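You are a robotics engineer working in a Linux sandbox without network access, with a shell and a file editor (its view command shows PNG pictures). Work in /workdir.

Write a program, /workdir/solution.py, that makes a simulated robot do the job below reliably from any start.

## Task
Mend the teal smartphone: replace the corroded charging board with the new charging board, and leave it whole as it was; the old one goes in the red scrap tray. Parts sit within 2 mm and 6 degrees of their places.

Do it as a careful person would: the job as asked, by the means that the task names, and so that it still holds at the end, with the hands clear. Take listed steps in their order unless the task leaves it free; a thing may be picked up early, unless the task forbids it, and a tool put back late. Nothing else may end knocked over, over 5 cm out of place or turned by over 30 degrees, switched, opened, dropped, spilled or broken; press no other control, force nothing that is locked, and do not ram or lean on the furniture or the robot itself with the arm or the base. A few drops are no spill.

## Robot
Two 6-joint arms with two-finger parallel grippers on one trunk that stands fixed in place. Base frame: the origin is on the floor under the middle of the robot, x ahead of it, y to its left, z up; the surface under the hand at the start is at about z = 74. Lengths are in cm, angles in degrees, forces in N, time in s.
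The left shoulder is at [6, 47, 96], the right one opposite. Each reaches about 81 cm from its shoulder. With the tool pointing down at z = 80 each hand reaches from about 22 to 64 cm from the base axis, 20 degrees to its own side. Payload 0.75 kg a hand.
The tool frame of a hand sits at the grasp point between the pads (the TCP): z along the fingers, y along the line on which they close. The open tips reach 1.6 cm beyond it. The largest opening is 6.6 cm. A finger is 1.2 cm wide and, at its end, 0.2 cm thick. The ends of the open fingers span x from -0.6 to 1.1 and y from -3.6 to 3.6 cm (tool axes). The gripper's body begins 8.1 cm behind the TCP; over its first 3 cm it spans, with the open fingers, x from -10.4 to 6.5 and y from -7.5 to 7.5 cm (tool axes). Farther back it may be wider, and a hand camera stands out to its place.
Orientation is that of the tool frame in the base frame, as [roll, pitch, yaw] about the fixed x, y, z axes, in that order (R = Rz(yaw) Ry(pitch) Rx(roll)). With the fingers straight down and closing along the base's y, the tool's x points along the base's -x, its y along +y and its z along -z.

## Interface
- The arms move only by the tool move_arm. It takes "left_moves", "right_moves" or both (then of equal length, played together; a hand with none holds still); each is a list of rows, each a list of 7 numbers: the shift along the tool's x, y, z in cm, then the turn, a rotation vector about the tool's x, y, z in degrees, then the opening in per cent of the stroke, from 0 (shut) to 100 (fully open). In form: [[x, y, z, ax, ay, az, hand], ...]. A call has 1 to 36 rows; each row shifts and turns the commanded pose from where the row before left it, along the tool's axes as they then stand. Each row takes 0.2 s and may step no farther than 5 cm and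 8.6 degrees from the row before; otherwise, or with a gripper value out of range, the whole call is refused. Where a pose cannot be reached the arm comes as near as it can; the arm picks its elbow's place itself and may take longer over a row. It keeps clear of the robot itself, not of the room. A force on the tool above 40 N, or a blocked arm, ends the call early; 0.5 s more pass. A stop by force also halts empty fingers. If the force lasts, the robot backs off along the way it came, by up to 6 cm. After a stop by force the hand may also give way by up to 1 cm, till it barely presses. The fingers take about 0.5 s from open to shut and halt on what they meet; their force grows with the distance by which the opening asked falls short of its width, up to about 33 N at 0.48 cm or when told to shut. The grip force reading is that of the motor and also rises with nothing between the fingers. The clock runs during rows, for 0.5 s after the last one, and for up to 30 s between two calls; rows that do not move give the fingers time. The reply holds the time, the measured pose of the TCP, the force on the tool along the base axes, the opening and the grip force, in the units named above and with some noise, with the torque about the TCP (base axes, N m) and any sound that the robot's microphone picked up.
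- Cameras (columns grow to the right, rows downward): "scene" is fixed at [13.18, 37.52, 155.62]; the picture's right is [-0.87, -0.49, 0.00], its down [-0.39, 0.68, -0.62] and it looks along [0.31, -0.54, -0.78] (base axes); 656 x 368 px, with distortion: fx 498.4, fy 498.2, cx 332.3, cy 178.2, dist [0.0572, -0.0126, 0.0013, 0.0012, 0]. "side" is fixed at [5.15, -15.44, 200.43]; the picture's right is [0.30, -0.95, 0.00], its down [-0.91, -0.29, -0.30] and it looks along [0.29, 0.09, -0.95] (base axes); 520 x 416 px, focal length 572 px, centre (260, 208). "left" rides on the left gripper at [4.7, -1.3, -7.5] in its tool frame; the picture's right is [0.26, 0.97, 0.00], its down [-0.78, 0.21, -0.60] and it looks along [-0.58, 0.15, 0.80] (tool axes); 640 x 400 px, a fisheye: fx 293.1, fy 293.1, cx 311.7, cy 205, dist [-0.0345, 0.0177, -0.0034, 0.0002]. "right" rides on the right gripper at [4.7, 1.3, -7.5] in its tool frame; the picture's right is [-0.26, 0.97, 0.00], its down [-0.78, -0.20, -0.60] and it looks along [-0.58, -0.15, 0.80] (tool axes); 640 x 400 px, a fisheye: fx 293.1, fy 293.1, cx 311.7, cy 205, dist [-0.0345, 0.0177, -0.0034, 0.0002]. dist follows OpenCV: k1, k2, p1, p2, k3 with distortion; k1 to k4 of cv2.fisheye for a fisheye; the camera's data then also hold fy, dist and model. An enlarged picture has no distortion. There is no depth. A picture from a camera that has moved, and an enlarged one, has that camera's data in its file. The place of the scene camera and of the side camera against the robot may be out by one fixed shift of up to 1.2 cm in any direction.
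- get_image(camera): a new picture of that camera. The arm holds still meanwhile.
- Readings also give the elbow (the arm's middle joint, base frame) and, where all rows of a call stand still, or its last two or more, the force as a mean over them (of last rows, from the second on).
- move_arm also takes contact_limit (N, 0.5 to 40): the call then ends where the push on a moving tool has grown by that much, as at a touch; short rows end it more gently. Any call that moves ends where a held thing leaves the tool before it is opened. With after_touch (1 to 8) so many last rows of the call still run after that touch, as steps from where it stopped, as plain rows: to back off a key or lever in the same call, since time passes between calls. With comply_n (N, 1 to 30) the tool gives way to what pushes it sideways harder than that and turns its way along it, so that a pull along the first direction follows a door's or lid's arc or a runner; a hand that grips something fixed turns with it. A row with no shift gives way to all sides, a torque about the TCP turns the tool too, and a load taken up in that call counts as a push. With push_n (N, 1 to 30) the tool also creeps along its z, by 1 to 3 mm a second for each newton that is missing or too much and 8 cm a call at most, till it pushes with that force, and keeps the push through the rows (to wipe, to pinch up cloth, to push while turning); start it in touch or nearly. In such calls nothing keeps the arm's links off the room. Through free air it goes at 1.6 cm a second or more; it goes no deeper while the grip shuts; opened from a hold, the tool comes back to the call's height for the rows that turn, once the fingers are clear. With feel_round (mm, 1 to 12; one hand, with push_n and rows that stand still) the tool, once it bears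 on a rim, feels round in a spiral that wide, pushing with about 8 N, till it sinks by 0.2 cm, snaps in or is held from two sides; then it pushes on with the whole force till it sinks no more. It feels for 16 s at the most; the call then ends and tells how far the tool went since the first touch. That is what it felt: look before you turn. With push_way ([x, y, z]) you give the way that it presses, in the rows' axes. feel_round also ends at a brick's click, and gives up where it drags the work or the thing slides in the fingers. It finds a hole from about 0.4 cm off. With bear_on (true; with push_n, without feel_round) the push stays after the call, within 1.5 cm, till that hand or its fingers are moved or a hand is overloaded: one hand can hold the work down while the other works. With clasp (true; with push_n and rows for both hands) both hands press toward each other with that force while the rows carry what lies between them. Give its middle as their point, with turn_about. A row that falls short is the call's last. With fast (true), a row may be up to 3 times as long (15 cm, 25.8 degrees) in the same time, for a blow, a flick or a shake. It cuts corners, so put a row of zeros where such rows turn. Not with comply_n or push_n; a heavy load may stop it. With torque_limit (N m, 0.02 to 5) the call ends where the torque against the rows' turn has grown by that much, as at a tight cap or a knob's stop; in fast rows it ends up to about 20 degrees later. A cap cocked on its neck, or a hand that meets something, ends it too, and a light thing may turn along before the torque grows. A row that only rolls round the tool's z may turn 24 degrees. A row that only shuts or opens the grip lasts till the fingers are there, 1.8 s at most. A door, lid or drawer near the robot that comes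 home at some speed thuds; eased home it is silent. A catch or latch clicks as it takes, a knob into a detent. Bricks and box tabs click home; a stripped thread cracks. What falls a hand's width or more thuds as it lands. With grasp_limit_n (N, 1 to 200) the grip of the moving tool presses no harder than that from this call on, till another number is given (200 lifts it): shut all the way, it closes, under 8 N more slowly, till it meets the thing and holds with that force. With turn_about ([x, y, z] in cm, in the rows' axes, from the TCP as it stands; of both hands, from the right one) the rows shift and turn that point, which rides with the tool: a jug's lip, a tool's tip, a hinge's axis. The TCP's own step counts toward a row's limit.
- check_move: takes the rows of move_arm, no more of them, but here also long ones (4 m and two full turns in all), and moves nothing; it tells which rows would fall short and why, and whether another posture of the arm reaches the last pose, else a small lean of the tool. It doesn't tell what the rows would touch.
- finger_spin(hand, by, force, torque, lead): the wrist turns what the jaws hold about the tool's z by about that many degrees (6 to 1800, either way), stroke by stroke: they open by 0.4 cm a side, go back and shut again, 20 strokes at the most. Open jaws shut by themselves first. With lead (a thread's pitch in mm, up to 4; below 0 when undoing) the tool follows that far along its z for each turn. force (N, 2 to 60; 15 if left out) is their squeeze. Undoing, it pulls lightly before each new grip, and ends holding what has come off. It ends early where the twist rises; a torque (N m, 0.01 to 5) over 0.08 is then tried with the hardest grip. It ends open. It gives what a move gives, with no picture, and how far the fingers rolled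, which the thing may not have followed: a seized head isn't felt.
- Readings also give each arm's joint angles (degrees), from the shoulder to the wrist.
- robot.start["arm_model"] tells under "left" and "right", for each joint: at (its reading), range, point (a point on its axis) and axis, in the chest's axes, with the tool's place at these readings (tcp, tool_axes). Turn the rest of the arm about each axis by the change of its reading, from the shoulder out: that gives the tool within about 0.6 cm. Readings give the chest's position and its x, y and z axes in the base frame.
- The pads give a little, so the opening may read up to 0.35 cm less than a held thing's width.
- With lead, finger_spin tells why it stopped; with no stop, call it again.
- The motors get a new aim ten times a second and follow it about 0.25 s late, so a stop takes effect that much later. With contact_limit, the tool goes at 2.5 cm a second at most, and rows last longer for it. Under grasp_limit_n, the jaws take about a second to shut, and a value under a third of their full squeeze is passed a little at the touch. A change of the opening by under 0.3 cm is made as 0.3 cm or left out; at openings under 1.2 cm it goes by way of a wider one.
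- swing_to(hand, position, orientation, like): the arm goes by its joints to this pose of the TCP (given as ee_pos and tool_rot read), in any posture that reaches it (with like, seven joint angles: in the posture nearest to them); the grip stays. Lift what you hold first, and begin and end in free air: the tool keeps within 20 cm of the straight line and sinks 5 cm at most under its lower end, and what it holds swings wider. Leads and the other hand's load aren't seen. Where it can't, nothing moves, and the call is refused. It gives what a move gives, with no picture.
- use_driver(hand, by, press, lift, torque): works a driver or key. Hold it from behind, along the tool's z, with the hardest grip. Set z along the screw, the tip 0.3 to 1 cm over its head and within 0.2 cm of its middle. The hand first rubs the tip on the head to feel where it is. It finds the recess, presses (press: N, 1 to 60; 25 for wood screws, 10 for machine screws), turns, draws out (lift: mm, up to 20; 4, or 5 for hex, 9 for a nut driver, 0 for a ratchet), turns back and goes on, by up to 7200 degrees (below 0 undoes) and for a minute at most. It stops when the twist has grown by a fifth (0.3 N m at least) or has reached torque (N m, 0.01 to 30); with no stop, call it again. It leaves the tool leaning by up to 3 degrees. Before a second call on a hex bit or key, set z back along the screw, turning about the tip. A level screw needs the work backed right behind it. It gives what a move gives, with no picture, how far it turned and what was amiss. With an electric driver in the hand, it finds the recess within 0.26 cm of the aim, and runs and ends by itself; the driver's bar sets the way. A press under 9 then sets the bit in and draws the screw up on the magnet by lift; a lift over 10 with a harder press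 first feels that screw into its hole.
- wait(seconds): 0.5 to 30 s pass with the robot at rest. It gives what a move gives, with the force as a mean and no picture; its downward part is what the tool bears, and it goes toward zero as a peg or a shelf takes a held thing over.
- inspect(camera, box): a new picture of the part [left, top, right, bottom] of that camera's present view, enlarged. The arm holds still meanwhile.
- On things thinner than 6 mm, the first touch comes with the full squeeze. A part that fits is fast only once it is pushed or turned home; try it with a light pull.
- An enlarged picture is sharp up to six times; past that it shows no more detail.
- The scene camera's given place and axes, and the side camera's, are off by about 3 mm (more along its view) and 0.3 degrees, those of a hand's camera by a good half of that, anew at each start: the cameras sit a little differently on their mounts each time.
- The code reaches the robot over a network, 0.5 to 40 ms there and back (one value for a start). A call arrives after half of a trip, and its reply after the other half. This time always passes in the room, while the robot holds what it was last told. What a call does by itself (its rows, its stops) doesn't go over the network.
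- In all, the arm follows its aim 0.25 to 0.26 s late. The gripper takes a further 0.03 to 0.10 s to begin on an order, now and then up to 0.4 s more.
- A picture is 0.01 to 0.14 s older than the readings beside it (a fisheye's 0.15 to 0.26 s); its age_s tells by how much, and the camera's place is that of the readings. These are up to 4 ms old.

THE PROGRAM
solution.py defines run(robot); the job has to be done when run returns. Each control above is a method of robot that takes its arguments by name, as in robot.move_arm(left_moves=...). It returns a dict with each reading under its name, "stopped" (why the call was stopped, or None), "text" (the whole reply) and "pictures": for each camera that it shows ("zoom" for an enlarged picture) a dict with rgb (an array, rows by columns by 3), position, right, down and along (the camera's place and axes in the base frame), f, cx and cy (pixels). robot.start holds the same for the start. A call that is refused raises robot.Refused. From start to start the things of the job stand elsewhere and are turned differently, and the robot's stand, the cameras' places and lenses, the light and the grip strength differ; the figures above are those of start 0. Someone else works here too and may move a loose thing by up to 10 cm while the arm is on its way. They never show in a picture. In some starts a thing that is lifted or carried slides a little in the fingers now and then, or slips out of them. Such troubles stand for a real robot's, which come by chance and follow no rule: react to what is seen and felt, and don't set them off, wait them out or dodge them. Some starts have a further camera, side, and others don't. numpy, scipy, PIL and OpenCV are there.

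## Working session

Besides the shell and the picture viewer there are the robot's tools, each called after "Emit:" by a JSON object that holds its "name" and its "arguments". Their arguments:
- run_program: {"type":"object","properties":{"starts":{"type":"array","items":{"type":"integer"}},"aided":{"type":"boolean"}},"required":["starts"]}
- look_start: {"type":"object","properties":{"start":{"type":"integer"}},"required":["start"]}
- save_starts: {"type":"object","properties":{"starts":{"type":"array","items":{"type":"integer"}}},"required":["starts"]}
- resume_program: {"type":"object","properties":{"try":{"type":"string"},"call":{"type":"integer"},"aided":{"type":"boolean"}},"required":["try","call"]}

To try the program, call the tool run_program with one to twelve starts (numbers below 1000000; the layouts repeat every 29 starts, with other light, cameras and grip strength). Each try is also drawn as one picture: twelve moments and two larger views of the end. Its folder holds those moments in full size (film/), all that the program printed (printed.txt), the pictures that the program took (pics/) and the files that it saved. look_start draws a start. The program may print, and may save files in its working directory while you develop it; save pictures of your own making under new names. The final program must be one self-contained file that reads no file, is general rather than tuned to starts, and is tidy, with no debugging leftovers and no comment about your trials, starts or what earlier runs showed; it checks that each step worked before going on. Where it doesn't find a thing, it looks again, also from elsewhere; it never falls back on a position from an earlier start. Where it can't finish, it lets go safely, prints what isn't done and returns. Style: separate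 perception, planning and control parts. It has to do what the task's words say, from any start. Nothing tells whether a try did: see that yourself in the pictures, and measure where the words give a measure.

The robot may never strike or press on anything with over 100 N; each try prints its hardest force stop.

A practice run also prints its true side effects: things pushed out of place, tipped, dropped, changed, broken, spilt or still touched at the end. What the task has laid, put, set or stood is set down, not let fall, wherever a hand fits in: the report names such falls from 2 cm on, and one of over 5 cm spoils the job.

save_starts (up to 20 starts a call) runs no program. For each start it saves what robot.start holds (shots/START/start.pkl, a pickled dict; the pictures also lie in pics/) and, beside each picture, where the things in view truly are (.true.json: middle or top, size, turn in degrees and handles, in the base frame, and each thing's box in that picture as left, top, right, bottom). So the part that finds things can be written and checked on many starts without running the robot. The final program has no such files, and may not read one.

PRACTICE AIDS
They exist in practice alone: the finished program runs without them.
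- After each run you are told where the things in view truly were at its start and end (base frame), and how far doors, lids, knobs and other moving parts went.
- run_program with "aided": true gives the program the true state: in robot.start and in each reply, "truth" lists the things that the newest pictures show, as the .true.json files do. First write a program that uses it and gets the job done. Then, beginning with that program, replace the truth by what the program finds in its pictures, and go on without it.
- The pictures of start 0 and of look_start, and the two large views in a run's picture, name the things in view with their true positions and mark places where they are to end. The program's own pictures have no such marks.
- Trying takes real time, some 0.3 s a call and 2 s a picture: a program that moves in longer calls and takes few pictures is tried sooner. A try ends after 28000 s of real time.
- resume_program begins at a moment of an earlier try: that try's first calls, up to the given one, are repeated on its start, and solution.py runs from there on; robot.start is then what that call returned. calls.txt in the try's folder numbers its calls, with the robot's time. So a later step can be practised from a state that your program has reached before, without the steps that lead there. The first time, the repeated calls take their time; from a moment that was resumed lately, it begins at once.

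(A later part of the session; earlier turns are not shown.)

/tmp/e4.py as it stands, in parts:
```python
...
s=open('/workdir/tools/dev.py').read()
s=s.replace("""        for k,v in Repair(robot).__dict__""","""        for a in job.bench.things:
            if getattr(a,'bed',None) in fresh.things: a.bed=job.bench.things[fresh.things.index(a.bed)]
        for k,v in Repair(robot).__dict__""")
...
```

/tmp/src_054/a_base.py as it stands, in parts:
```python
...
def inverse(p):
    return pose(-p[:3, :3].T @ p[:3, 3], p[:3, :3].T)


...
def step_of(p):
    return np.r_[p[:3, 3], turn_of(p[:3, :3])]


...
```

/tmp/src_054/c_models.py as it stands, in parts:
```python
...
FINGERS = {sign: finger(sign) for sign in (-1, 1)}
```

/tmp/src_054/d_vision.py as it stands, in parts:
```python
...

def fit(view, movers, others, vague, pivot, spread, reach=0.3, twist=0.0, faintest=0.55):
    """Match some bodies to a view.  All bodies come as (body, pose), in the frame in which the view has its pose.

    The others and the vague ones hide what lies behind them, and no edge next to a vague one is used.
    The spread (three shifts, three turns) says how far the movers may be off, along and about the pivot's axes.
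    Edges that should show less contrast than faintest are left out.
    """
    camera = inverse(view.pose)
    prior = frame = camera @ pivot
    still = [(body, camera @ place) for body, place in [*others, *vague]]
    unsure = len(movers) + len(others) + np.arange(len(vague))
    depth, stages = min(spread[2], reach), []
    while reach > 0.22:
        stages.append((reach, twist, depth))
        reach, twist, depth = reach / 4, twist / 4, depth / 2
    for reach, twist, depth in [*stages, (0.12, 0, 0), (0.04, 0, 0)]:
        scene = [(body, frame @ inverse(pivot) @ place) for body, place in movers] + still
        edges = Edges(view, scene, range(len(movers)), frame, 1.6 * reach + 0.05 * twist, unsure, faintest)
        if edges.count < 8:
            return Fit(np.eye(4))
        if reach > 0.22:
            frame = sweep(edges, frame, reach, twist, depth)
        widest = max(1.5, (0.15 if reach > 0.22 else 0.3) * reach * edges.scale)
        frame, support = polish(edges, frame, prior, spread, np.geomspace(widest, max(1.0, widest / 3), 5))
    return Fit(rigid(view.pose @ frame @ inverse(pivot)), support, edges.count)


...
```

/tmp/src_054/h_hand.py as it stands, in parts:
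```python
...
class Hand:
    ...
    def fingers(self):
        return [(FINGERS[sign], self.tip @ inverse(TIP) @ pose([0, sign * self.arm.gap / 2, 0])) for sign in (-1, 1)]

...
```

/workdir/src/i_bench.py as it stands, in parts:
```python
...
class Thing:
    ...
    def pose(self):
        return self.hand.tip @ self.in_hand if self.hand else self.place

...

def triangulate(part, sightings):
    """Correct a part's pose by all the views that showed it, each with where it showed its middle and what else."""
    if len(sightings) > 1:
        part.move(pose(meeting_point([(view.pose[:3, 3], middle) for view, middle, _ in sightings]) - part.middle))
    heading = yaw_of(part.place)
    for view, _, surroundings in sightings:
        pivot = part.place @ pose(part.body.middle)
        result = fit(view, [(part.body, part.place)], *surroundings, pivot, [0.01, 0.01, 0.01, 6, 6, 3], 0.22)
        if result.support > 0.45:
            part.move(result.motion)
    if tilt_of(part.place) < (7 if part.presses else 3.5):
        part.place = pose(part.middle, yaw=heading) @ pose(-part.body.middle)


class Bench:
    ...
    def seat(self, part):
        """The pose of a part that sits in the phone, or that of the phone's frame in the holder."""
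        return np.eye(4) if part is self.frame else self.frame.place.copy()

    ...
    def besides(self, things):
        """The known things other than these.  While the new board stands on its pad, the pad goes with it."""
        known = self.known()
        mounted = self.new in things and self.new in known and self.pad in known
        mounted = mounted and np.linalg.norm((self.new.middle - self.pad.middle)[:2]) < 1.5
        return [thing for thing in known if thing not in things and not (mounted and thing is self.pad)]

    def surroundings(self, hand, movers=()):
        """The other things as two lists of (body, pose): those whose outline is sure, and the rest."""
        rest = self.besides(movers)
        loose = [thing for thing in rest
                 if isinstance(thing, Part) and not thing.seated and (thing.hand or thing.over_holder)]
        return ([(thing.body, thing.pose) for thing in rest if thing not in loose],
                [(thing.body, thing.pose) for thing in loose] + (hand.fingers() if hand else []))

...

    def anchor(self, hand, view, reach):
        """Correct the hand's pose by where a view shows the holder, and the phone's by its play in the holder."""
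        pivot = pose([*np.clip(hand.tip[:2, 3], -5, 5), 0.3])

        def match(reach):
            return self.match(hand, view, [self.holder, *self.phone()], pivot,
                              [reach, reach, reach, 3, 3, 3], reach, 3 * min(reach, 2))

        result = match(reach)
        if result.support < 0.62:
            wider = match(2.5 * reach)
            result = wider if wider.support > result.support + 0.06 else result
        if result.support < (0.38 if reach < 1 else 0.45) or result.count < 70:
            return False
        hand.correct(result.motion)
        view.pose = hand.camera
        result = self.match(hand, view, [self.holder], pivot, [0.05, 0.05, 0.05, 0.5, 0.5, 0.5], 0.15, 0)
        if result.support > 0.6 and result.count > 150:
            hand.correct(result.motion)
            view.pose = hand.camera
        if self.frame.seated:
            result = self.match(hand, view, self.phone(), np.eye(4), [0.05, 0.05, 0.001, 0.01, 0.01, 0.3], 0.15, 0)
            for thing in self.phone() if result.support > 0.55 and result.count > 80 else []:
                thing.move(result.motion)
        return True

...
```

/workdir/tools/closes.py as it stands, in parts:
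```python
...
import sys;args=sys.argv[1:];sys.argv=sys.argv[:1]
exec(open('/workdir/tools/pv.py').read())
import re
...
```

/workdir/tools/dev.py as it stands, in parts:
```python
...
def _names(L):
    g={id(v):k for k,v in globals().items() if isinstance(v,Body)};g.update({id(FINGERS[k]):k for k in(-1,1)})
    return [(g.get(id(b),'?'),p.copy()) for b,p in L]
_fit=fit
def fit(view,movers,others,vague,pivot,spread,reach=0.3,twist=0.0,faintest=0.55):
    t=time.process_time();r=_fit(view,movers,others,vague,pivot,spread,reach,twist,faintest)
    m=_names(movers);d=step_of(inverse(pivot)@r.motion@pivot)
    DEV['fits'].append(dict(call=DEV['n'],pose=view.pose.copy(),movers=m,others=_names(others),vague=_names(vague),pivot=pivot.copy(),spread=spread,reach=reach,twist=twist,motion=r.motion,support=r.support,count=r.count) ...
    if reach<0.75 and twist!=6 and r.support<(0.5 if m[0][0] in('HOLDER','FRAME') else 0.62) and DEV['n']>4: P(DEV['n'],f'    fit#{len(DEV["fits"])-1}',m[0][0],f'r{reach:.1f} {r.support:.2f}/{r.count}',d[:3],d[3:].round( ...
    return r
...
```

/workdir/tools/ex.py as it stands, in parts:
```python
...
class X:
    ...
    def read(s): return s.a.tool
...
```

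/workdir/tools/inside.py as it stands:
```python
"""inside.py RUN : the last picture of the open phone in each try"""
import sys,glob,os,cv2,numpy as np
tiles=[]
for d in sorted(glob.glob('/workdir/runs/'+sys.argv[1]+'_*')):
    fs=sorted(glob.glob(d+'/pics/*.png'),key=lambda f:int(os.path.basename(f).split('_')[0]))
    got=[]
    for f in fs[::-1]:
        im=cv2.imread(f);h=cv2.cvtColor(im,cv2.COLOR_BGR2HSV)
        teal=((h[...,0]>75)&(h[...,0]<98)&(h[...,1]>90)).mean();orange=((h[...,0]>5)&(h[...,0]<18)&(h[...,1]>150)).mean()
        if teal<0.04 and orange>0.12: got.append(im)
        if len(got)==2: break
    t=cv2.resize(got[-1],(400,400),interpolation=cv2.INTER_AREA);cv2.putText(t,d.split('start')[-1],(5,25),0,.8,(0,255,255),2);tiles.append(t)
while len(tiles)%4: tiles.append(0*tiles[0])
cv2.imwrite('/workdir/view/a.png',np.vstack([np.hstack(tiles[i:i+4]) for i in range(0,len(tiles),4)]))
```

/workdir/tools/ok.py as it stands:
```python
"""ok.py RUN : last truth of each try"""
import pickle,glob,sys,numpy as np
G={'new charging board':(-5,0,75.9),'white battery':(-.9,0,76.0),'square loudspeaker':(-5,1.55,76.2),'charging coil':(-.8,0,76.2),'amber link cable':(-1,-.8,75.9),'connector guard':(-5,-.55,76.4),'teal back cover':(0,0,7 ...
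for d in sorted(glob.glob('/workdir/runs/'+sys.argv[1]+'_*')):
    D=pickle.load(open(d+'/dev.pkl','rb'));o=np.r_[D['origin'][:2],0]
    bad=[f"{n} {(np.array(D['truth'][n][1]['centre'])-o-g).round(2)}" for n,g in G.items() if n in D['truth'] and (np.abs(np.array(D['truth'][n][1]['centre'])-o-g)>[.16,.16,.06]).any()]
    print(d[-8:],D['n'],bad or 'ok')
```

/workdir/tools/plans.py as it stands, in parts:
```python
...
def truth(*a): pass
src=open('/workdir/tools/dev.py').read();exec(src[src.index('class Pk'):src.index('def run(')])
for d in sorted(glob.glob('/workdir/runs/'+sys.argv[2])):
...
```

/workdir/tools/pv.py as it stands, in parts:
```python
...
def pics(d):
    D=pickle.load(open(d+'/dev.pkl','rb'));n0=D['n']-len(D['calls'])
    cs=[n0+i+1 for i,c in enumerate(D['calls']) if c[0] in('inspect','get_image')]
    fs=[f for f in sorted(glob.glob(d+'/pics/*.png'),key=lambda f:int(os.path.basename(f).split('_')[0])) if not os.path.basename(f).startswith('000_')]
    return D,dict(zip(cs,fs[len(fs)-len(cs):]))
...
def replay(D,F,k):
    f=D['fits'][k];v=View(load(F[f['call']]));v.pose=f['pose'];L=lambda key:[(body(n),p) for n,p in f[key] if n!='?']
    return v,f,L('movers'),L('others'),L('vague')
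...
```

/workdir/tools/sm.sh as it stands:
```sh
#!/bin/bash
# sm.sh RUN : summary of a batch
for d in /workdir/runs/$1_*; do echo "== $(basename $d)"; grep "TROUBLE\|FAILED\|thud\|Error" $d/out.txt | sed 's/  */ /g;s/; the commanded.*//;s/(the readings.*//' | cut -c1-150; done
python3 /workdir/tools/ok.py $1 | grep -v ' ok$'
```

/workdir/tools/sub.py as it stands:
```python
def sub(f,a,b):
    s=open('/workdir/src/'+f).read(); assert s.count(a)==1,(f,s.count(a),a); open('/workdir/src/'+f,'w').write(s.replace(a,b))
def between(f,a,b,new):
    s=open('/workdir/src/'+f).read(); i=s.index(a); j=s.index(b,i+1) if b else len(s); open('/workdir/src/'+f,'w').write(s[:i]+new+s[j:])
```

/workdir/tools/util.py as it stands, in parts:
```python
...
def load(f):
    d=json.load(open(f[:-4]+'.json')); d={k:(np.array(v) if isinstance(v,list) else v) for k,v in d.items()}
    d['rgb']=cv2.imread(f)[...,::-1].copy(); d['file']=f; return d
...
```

```bash
cd /workdir; tools/sm.sh 054; python3 tools/inside.py 054 | tail -13; grep -n -B12 -A3 "TROUBLE" runs/054_start2064/out.txt | cut -c1-170 | head -90
```

```text
== 054_start2055
311 TROUBLE the new board is not where it was
== 054_start2056
== 054_start2057
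320 TROUBLE the new board is not where it was
== 054_start2058
105 TROUBLE the right arm stopped in row 8 (right hand): the held thing left the tool
157 TROUBLE the connector guard is not to be seen
206 TROUBLE the connector guard is not to be seen
253 TROUBLE the connector guard is not to be seen
300 TROUBLE the connector guard is not to be seen
347 TROUBLE the connector guard is not to be seen
396 TROUBLE the connector guard is not to be seen
FAILED Traceback (most recent call last):
== 054_start2059
== 054_start2060
== 054_start2061
141 TROUBLE the left arm stopped in row 5 (left hand): the held thing left the tool
299 TROUBLE the link cable is not where it was
== 054_start2062
== 054_start2063
== 054_start2064
647 TROUBLE the holder is not to be seen
684 TROUBLE the holder is not to be seen
720 TROUBLE the holder is not to be seen
769 TROUBLE the holder is not to be seen
== 054_start2065
292 TROUBLE the new board did not drop into its seat
== 054_start2066
tart2058 399 ['new charging board [-0.8 12.5 -0.6]', 'charging coil [-12.8   8.3  -1.9]', 'connector guard [-4.3   2.05 -1.6 ]', 'teal back cover [-14.6  -7.9  -1.8]']
252-624 eased 0.04 [-0.01 -0.11  0.26] | r tip [-18.6   -4.12  -1.4 ] F [ 2.  5. -5.] gap 6.55 off [-1.   0.3]
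253-625 grip 15 0 1.4 [-0.06 -0.1   0.25] | r tip [-18.55  -4.11  -1.39] F [2. 4. 1.] gap 5.72 off [-1.   0.4]
254-626 lift 0.45 [0.03 0.07 0.54]
255-627 lift 1.0 [ 0.01 -0.02  1.  ]
256-631     fit#343 HOLDER r0.7 0.43/402 [-0.18 -0.36 -0.3 ] [-0.2  0.3 -0.2] 0.2s
257-631     fit#346 FRAME r0.1 0.44/110 [-0. -0.  0.] [ 0.  0. -0.] 0.1s
258-631 seat back cover [ 0.14  0.01  0.17 -0.24 -0.35  0.24] ~ [-0.04  0.32  2.76]
259-634     fit#350 FRAME r0.1 0.34/61 [ 0. -0.  0.] [ 0.  0. -0.] 0.0s
260-634 seat back cover [ 0.14  0.    0.17 -0.47 -0.29  0.3 ] ~ [0.08 0.1  0.78]
261-640     fit#354 FRAME r0.1 0.25/53 [0.01 0.   0.  ] [ 0.  0. -0.] 0.0s
262-640 seat back cover [ 0.15  0.    0.16 -0.61 -0.27  0.36] ~ [-0.   -0.03  0.28] ~ [-0.   -0.03  0.29]
263-647     fit#356 HOLDER r0.7 0.37/748 [-0.08  0.28  0.23] [ 0.8 -0.3  0.4] 0.3s
264:647 TROUBLE the holder is not to be seen
265-655 pick back cover 1.07 [ 0.02 -0.03 -1.13] | r tip [-1.36  0.    2.11] F [0. 0. 4.] gap 6.6 off [0.6 0.3]
266-659 pick back cover 0.0 [-0.05 -0.01  0.01] | r tip [-1.3   0.02  0.97] F [-0. -2. -3.] gap 6.6 off [-1.3  0.3]
267-660 relaxed [-0.07  0.01 -0.01]
268-661 grip 15 0 0.8 [-0.05  0.03  0.01] | r tip [-1.3   0.06  0.97] F [2. 3. 0.] gap 5.7 off [-1.1  0.5]
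269-662 lift 0.45 [-0.02 -0.03  0.28]
270-663 lift 1.0 [-0.08 -0.15  0.78]
271-666     fit#373 FRAME r0.1 0.42/142 [0.   0.01 0.  ] [ 0.   0.  -0.1] 0.0s
272-666 seat back cover [-0.07 -0.    0.01  0.17 -0.37  0.01] ~ [-0.11 -0.16  2.65]
273-670     fit#377 FRAME r0.1 0.30/56 [ 0. -0.  0.] [ 0.  0. -0.] 0.0s
274-670 seat back cover [-0.07 -0.    0.01  0.05 -0.32  0.02] ~ [0.   0.15 0.95]
275-677     fit#381 FRAME r0.1 0.26/54 [ 0.01 -0.    0.  ] [ 0.  0. -0.] 0.0s
276-677 seat back cover [-0.07 -0.    0.01 -0.02 -0.29  0.06] ~ [0.03 0.05 0.47] ~ [0.04 0.05 0.46]
277-684     fit#383 HOLDER r0.7 0.38/744 [-0.09  0.29  0.23] [ 0.6 -0.3  0.3] 0.2s
278:684 TROUBLE the holder is not to be seen
279-688     fit#387 FRAME r0.1 0.13/46 [-0.  0. -0.] [-0. -0. -0.] 0.0s
280-692     fit#391 FRAME r0.1 0.04/48 [ 0.01 -0.    0.  ] [0. 0. 0.] 0.0s
281-692 pick back cover 1.07 [ 0.03 -0.04 -1.09] | r tip [-1.42 -0.03  2.08] F [-1. -1.  4.] gap 6.6 off [0.3 0.4]
--
283-696 pick back cover 0.0 [0.04 0.01 0.06] | r tip [-1.43  0.03  0.93] F [-2. -1. -1.] gap 6.6 off [-0.9  0.4]
284-697 relaxed [0.02 0.03 0.05]
285-698 grip 15 0 0.8 [0.   0.   0.03] | r tip [-1.39  0.02  0.96] F [4. 4. 0.] gap 5.7 off [-0.9  0.4]
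286-699 lift 0.45 [-0.06 -0.11  0.25]
287-700 lift 1.0 [-0.08 -0.17  0.81]
288-703     fit#400 FRAME r0.1 0.46/159 [0.   0.01 0.  ] [ 0.   0.  -0.1] 0.0s
289-703 seat back cover [ 0.   -0.    0.04 -0.01  0.17 -0.2 ] ~ [-0.06 -0.16  2.76]
290-707     fit#405 FRAME r0.1 0.31/58 [ 0. -0.  0.] [ 0.  0. -0.] 0.0s
291-707 seat back cover [ 0.02 -0.    0.04 -0.05  0.11 -0.19] ~ [0.02 0.02 0.88]
292-713     fit#409 FRAME r0.1 0.24/51 [ 0.01 -0.    0.  ] [ 0.  0. -0.] 0.0s
293-713 seat back cover [ 0.03 -0.    0.04 -0.09  0.09 -0.17] ~ [-0.01  0.03  0.4 ] ~ [ 0.02 -0.07  0.43]
294-720     fit#411 HOLDER r0.7 0.37/780 [-0.09  0.28  0.25] [ 1.  -0.2  0.4] 0.2s
295:720 TROUBLE the holder is not to be seen
296-729 pick back cover 1.07 [-0.02 -0.05 -1.05] | r tip [-1.34  0.01  2.03] F [-2. -3. -5.] gap 6.6 off [-1.9  0. ]
297-733 pick back cover 0.0 [-0.01 -0.04 -0.02] | r tip [-1.37  0.01  1.  ] F [ 7.  6. -2.] gap 6.6 off [-0.8  0.3]
298-734 relaxed [ 0.03 -0.09 -0.02]
--
301-737 lift 1.0 [-0.08 -0.05  1.01]
302-740     fit#428 FRAME r0.1 0.45/158 [0.01 0.01 0.  ] [ 0.   0.  -0.1] 0.0s
303-740 seat back cover [ 0.05  0.08 -0.16  0.4   1.21  1.23] ~ [ 0.03 -0.21  2.85]
304-744     fit#433 FRAME r0.1 0.21/58 [0.01 0.   0.  ] [ 0.  0. -0.] 0.0s
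305-744 seat back cover [ 0.05  0.07 -0.15  0.5   1.08  1.1 ] ~ [-0.05 -0.13  0.71]
306-749     fit#437 FRAME r0.1 0.17/35 [ 0.01 -0.    0.  ] [ 0.  0. -0.] 0.0s
307-749 seat back cover [ 0.06  0.07 -0.15  0.44  1.04  1.07] ~ [-0.07 -0.02  0.31]
308-756     fit#441 FRAME r0.1 0.28/57 [ 0.   -0.01  0.  ] [ 0.  0. -0.] 0.0s
309-756 seat back cover [ 0.06  0.07 -0.14  0.4   0.95  0.99] ~ [0.09 0.14 0.5 ]
310-762     fit#445 FRAME r0.1 0.27/56 [ 0.01 -0.    0.  ] [ 0.  0. -0.] 0.0s
311-762 seat back cover [ 0.06  0.06 -0.13  0.37  0.91  0.98] ~ [0.04 0.02 0.45] ~ [0.07 0.02 0.49]
312-769     fit#447 HOLDER r0.7 0.37/751 [-0.09  0.27  0.23] [ 1.  -0.3  0.4] 0.2s
313:769 TROUBLE the holder is not to be seen
314-777 pick back cover 1.07 [-0.01  0.08 -1.19] | r tip [-1.36  0.07  2.17] F [1. 2. 5.] gap 6.6 off [0.4 0.7]
315-780     fit#459 FRAME r0.1 0.25/52 [ 0.01 -0.    0.  ] [ 0.  0. -0.] 0.0s
316-780 pick back cover 0.0 [0.07 0.03 0.09] | r tip [-1.44  0.01  0.9 ] F [1. 2. 5.] gap 6.6 off [0.3 0.7]
```

```bash
cd /workdir; python3 tools/pv.py 054_start2064 f355 f356 f343; sed -n '/^769 TROUBLE/,$p' runs/054_start2064/out.txt | tail -14 | cut -c1-170; python3 - <<'EOF'
import pickle,glob,numpy as np
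S=[]
for d in sorted(glob.glob('/workdir/runs/05[24]_*')+glob.glob('/workdir/runs/04[12]_*')):
    D=pickle.load(open(d+'/dev.pkl','rb'));by={}
    for f in D['fits']:
        if f['movers'][0][0]=='HOLDER' and f['reach']>0.2 and f['reach'] not in(1.2,3.0): by.setdefault(f['call'],[]).append((f['support'],f['count'],f['reach']))
    S+=[(max(v)[0],max(v)[1],v[0][2],d[-13:],c) for c,v in by.items()]
S.sort();print(len(S),np.percentile([s[0] for s in S],[0.5,1,5,25,50]).round(2));print([(round(s[0],2),s[1],s[3][-4:],s[4]) for s in S[:40]])
EOF
```

```text
809 seat back cover [-0.02 -0.    0.02 -0.48 -0.02 -0.96] ~ [ 0.   -0.02  0.28] ~ [ 0.   -0.02  0.3 ]
816     fit#483 HOLDER r0.7 0.38/734 [-0.06  0.3   0.22] [ 0.5 -0.3  0.5] 0.2s
816 side 180.0 1 [0.1  0.03 0.1 ] 0.33 0.27
816 check back cover True 0.0 ~ [0.1  0.03 0.1 ]
   T cover 0,0,1.1 y0 t0 z0.6
824 press 15 [-0.04 -0.07  0.05] | r tip [ 0.26 -0.07  1.56] F [-16. -16.  12.] gap 0.0 off [1.4 0.2]
825 bear 1.5 | r tip [ 0.27 -0.07  1.52] F [10. 12. 17.] gap 0.0 off [2.  0.4]
826 bear 2.1 | r tip [ 0.26 -0.06  1.53] F [-15. -14.  18.] gap 0.0 off [2.5 0.9]
827 bear 2.7 | r tip [ 0.26 -0.06  1.5 ] F [ 4.  5. 23.] gap 0.0 off [3.1 1.1]
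828   !! ['heard: snap'] None
828 bear 3.3 | r tip [ 0.22 -0.08  1.38] F [-17. -17.  26.] gap 0.0 off [3.3 1.9]
828 pressed [-0.08 -0.08 -0.13]
   T cover 0,0,0.9 y0 t0 z0.5
END call 829 real 1379
3130 [0.5  0.53 0.61 0.7  0.77]
[(0.38, 739, '2064', 816), (0.38, 751, '2006', 724), (0.38, 731, '2064', 720), (0.39, 727, '2064', 769), (0.4, 711, '2006', 675), (0.4, 681, '2064', 684), (0.4, 736, '2046', 703), (0.4, 687, '2064', 647), (0.41, 729, '2017', 668), (0.45, 650, '2035', 613), (0.46, 561, '2015', 286), (0.46, 485, '2040', 335), (0.47, 499, '2064', 341), (0.47, 587, '2044', 260), (0.49, 259, '2006', 653), (0.5, 857, '2044', 479), (0.5, 346, '2042', 566), (0.5, 523, '2022', 338), (0.51, 289, '2014', 623), (0.51, 533, '2002', 255), (0.51, 453, '2060', 270), (0.51, 467, '2060', 259), (0.51, 406, '2003', 694), (0.52, 443, '2060', 277), (0.52, 893, '2059', 533), (0.52, 478, '2011', 353), (0.52, 564, '2039', 331), (0.53, 881, '2021', 561), (0.53, 816, '2005', 390), (0.53, 900, '2003', 131), (0.53, 783, '2005', 376), (0.53, 900, '2037', 484), (0.53, 444, '2060', 263), (0.54, 856, '2008', 518), (0.54, 900, '2005', 387), (0.54, 448, '2010', 667), (0.54, 900, '2004', 441), (0.54, 826, '2037', 551), (0.54, 900, '2021', 415), (0.55, 900, '2039', 213)]
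```

View /workdir/view/a.png

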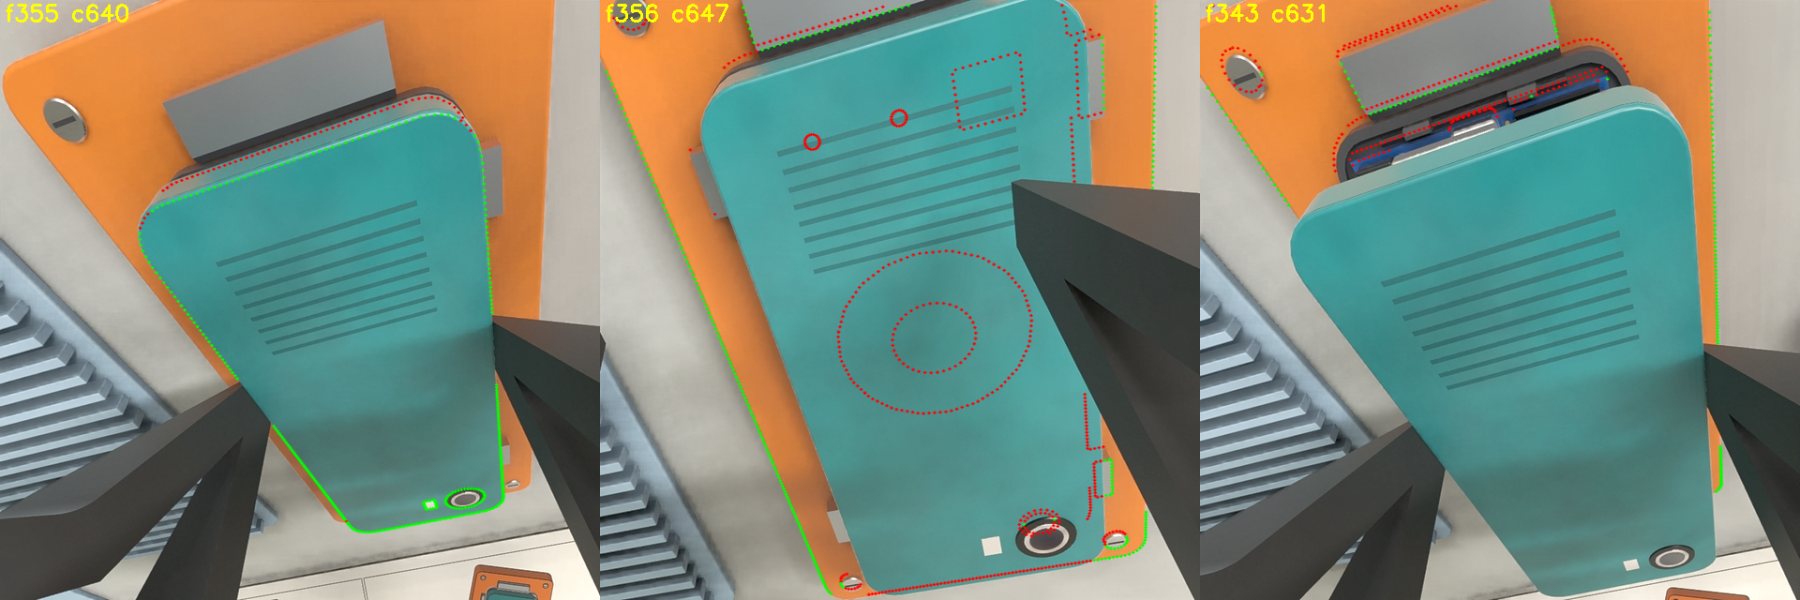

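```bash
cd /workdir; cat > /tmp/p7.py <<'EOF'
exec(open('/workdir/tools/sub.py').read())
between('d_vision.py','def fit(view','    depth, stages','''def fit(view, movers, others, vague, pivot, spread, reach=0.3, twist=0.0, faintest=0.55, riders=()):
    """Match some bodies to a view.  All bodies come as (body, pose), in the frame in which the view has its pose.

    The others and the vague ones hide what lies behind them, and no edge next to a vague one is used.
    Riders are vague ones that go with the movers.  Edges that should show less contrast than faintest are left out.
    The spread (three shifts, three turns) says how far the movers may be off, along and about the pivot's axes.
    """
    camera = inverse(view.pose)
    prior = frame = camera @ pivot
    still = [(body, camera @ place) for body, place in [*vague, *others]]
    unsure = len(movers) + np.arange(len(riders) + len(vague))
''')
sub('d_vision.py','for body, place in movers] + still','for body, place in [*movers, *riders]] + still')
between('i_bench.py','    def surroundings(self','    def anchor(self','''    def loose(self, movers):
        """The other parts whose outline is not sure: they are held, or lie on the holder but not in their seat."""
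        return [thing for thing in self.besides(movers)
                if isinstance(thing, Part) and not thing.seated and (thing.hand or thing.over_holder)]

    def surroundings(self, hand, movers=()):
        """The other things as two lists of (body, pose): those whose outline is sure, and the rest."""
        loose = self.loose(movers)
        sure = [thing for thing in self.besides(movers) if thing not in loose]
        return shapes(sure), shapes(loose) + (hand.fingers() if hand else [])

    def match(self, hand, view, movers, *leeway):
        riders = [thing for thing in self.loose(movers) if self.holder in movers and not thing.hand]
        return fit(view, shapes(movers), *self.surroundings(hand, [*movers, *riders]), *leeway, riders=shapes(riders))

''')
sub('i_bench.py','''def triangulate(part''','''def shapes(things):
    return [(thing.body, thing.pose) for thing in things]


def triangulate(part''')
s=open('/workdir/tools/dev.py').read()
s=s.replace('twist=0.0,faintest=0.55):','twist=0.0,faintest=0.55,riders=()):').replace('twist,faintest)\n','twist,faintest,riders)\n').replace('vague=_names(vague)','vague=_names([*riders,*vague])');open('/workdir/tools/dev.py','w').write(s)
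EOF
python3 /tmp/p7.py; cat > /tmp/t.py <<'EOF'
import sys;sys.argv=sys.argv[:1]
exec(open('/workdir/tools/pv.py').read())
for run,cs in(('054_start2064',(816,720,647,341)),('041_start2006',(724,653)),('042_start2015',(286,)),('052_start2040',(335,)),('052_start2044',(260,479))):
    D,F=pics('/workdir/runs/'+run)
    for c in cs:
        k=next(k for k,f in enumerate(D['fits']) if f['call']==c);v,f,mv,ot,vg=replay(D,F,k)
        rd=[x for x in vg if x[0] not in FINGERS.values() and x[1][2,3]<0.01];vg=[x for x in vg if not any(x is y for y in rd)]
        r=fit(v,mv,ot,vg,f['pivot'],f['spread'],f['reach'],f['twist'],riders=rd);print(run,c,len(rd),round(f['support'],2),f['count'],'->',round(r.support,2),r.count,step_of(inverse(f['motion'])@r.motion))
EOF
python3 /tmp/t.py; for s in 2055 2057; do grep -B3 -A8 TROUBLE runs/054_start$s/out.txt | cut -c1-200; done; sed -n '/^141 TROUBLE/,/^16/p;/^29[0-9]/,/^32/p' runs/054_start2061/out.txt | cut -c1-170 | head -40
```

```text
054_start2064 816 1 0.38 734 -> 0.78 383 [ 0.     0.009  0.008 -0.275 -0.089  0.042]
054_start2064 720 1 0.37 780 -> 0.77 397 [ 0.     0.003  0.    -0.085 -0.022  0.009]
054_start2064 647 1 0.37 748 -> 0.77 388 [ 0.     0.009  0.007 -0.265 -0.088  0.043]
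054_start2064 341 0 0.47 499 -> 0.47 499 [0. 0. 0. 0. 0. 0.]
305 lies new board [-12.48   4.88  -1.16] 0.4 0.71
311 resembles new board -0.0
311 close up 0.0 [-18.76   4.78   0.17] yaw 179.2 18.05
311 TROUBLE the new board is not where it was
318 search new board [-15.   4.   7.] yaw 180.0 0.87 [-11.98  11.17  -1.19] 0.98 [-6.88 11.3  -1.95] yaw 0.9
   T new -11.8,11.2,-1.2 y0 t0 z-1.4
322 resembles new board 0.86
328 resembles new board 0.82
328 pick new board 0.68 [-0.01 -0.05 -0.61] | r tip [-11.99   9.06  -0.55] F [ 3.  5. -8.] gap 2.15 off [-2.4  0.2]
332 touch -0.02 | r tip [-12.11   9.1   -1.24] F [-2. -2. 12.] gap 2.11 off [1.3 0.3]
339 eased -0.01 [0.03 0.15 0.07] | r tip [-11.9    9.52  -1.25] F [-2. -4. 11.] gap 2.15 off [0.8 1.1]
340 grip 15 0 1.4 [-0.    0.19  0.02] | r tip [-11.87   9.56  -1.2 ] F [-3. -5. 12.] gap 0.62 off [0.9 0.9]
314 lies new board [-12.37   5.05  -1.06] 0.29 0.34
320 resembles new board 0.0
320 close up 0.0 [-6.47  5.34 -2.03] yaw -1.9 0.52
320 TROUBLE the new board is not where it was
327 search new board [-15.   4.   7.] yaw 180.0 0.81 [-10.02   8.24  -1.17] 1.0 [-4.96  8.24 -1.72] yaw -0.1
   T new -10.2,8.3,-1.2 y0 t0 z-1.4
331 resembles new board 0.88
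336 resembles new board 0.82
336 pick new board 0.68 [-0.07 -0.11 -0.72] | r tip [-10.23   6.43  -0.07] F [-4. -9.  4.] gap 2.11 off [0.3 0.6]
338 touch -0.03 | r tip [-10.26   6.47  -0.87] F [-3. -4.  9.] gap 2.11 off [1.3 0.3]
341 eased 0.03 [ 0.   -0.08  0.02] | r tip [-10.27   6.48  -0.84] F [ 9. 15. -4.] gap 2.11 off [-1.4  0.6]
342 grip 15 0 1.4 [-0.02 -0.08  0.01] | r tip [-10.25   6.48  -0.83] F [ 8. 15.  1.] gap 0.62 off [-1.3  0.4]
141 TROUBLE the left arm stopped in row 5 (left hand): the held thing left the tool; the commanded pose is now the measured one
148 search loudspeaker [-9.  8.  7.] yaw 180.0 0.79 [-5.14  5.78 -1.05] 0.93 [-0.11  4.3  -1.82] yaw 0.6
   T spk -5.1,5.8,-1 y1 t0 z-1.4
===== 5 take out the battery call 148 real 457 cpu 43
157 pick battery 0.68 [ 0.02  0.12 -0.65] | l tip [-0.8   0.16  1.42] F [  8. -12.  -3.] gap 5.16 off [-0.9  0.1]
160 pick battery 0.0 [-0.06 -0.    0.04] | l tip [-0.73  0.04  0.72] F [-11.  15.   3.] gap 5.16 off [0.6 0.2]
293 calibrate 0.94 [-0.1  -0.16  0.2 ]
299 resembles link cable -0.0
299 close up -0.0 [-18.51  12.79  -1.69] yaw 91.0 0.01
299 TROUBLE the link cable is not where it was
306 search link cable [-18.   4.   7.] yaw 180.0 0.15 [-0.58 -3.03  0.85] 0.33 None
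311 search link cable [-21.   0.   7.] yaw 180.0 0.74 [-23.78  17.98  -1.15] 0.76 [-24.61  18.9   -1.8 ] yaw 90.9
   T cable -23.5,18.9,-1.2 y90 t0 z-1.4
322 drag link cable [ 6.06 -3.5   0.  ] | l tip [-24.13  19.07  -1.03] F [-2.  1. 17.] gap 0.0 off [1.7 0.3]Traceback (most recent call last):
  File "/tmp/t.py", line 6, in <module>
    k=next(k for k,f in enumerate(D['fits']) if f['call']==c);v,f,mv,ot,vg=replay(D,F,k)
StopIteration
```

```bash
cd /workdir; ls; wc -l src/*.py; cat dev.json; cat tools/mk.sh; cat tools/final.sh; ls runs | tail -15
```

```text
dev.json
pics
runs
shots
solution.py
src
start0
tools
view
    73 src/a_base.py
    92 src/b_solid.py
    68 src/c_models.py
   389 src/d_vision.py
    61 src/f_kin.py
    89 src/g_arm.py
   170 src/h_hand.py
   329 src/i_bench.py
   257 src/j_plan.py
   419 src/k_handling.py
   238 src/l_repair.py
    16 src/z_run.py
  2201 total
{}
#!/bin/bash
cat src/[a-y]_*.py tools/dev.py $1 > solution.py
#!/bin/bash
cd /workdir; cat src/[a-z]_*.py | grep -v "# DEV" > ${1:-solution.py}
053_start2052
053_start2053
053_start2054
054_start2055
054_start2056
054_start2057
054_start2058
054_start2059
054_start2060
054_start2061
054_start2062
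054_start2063
054_start2064
054_start2065
054_start2066
```

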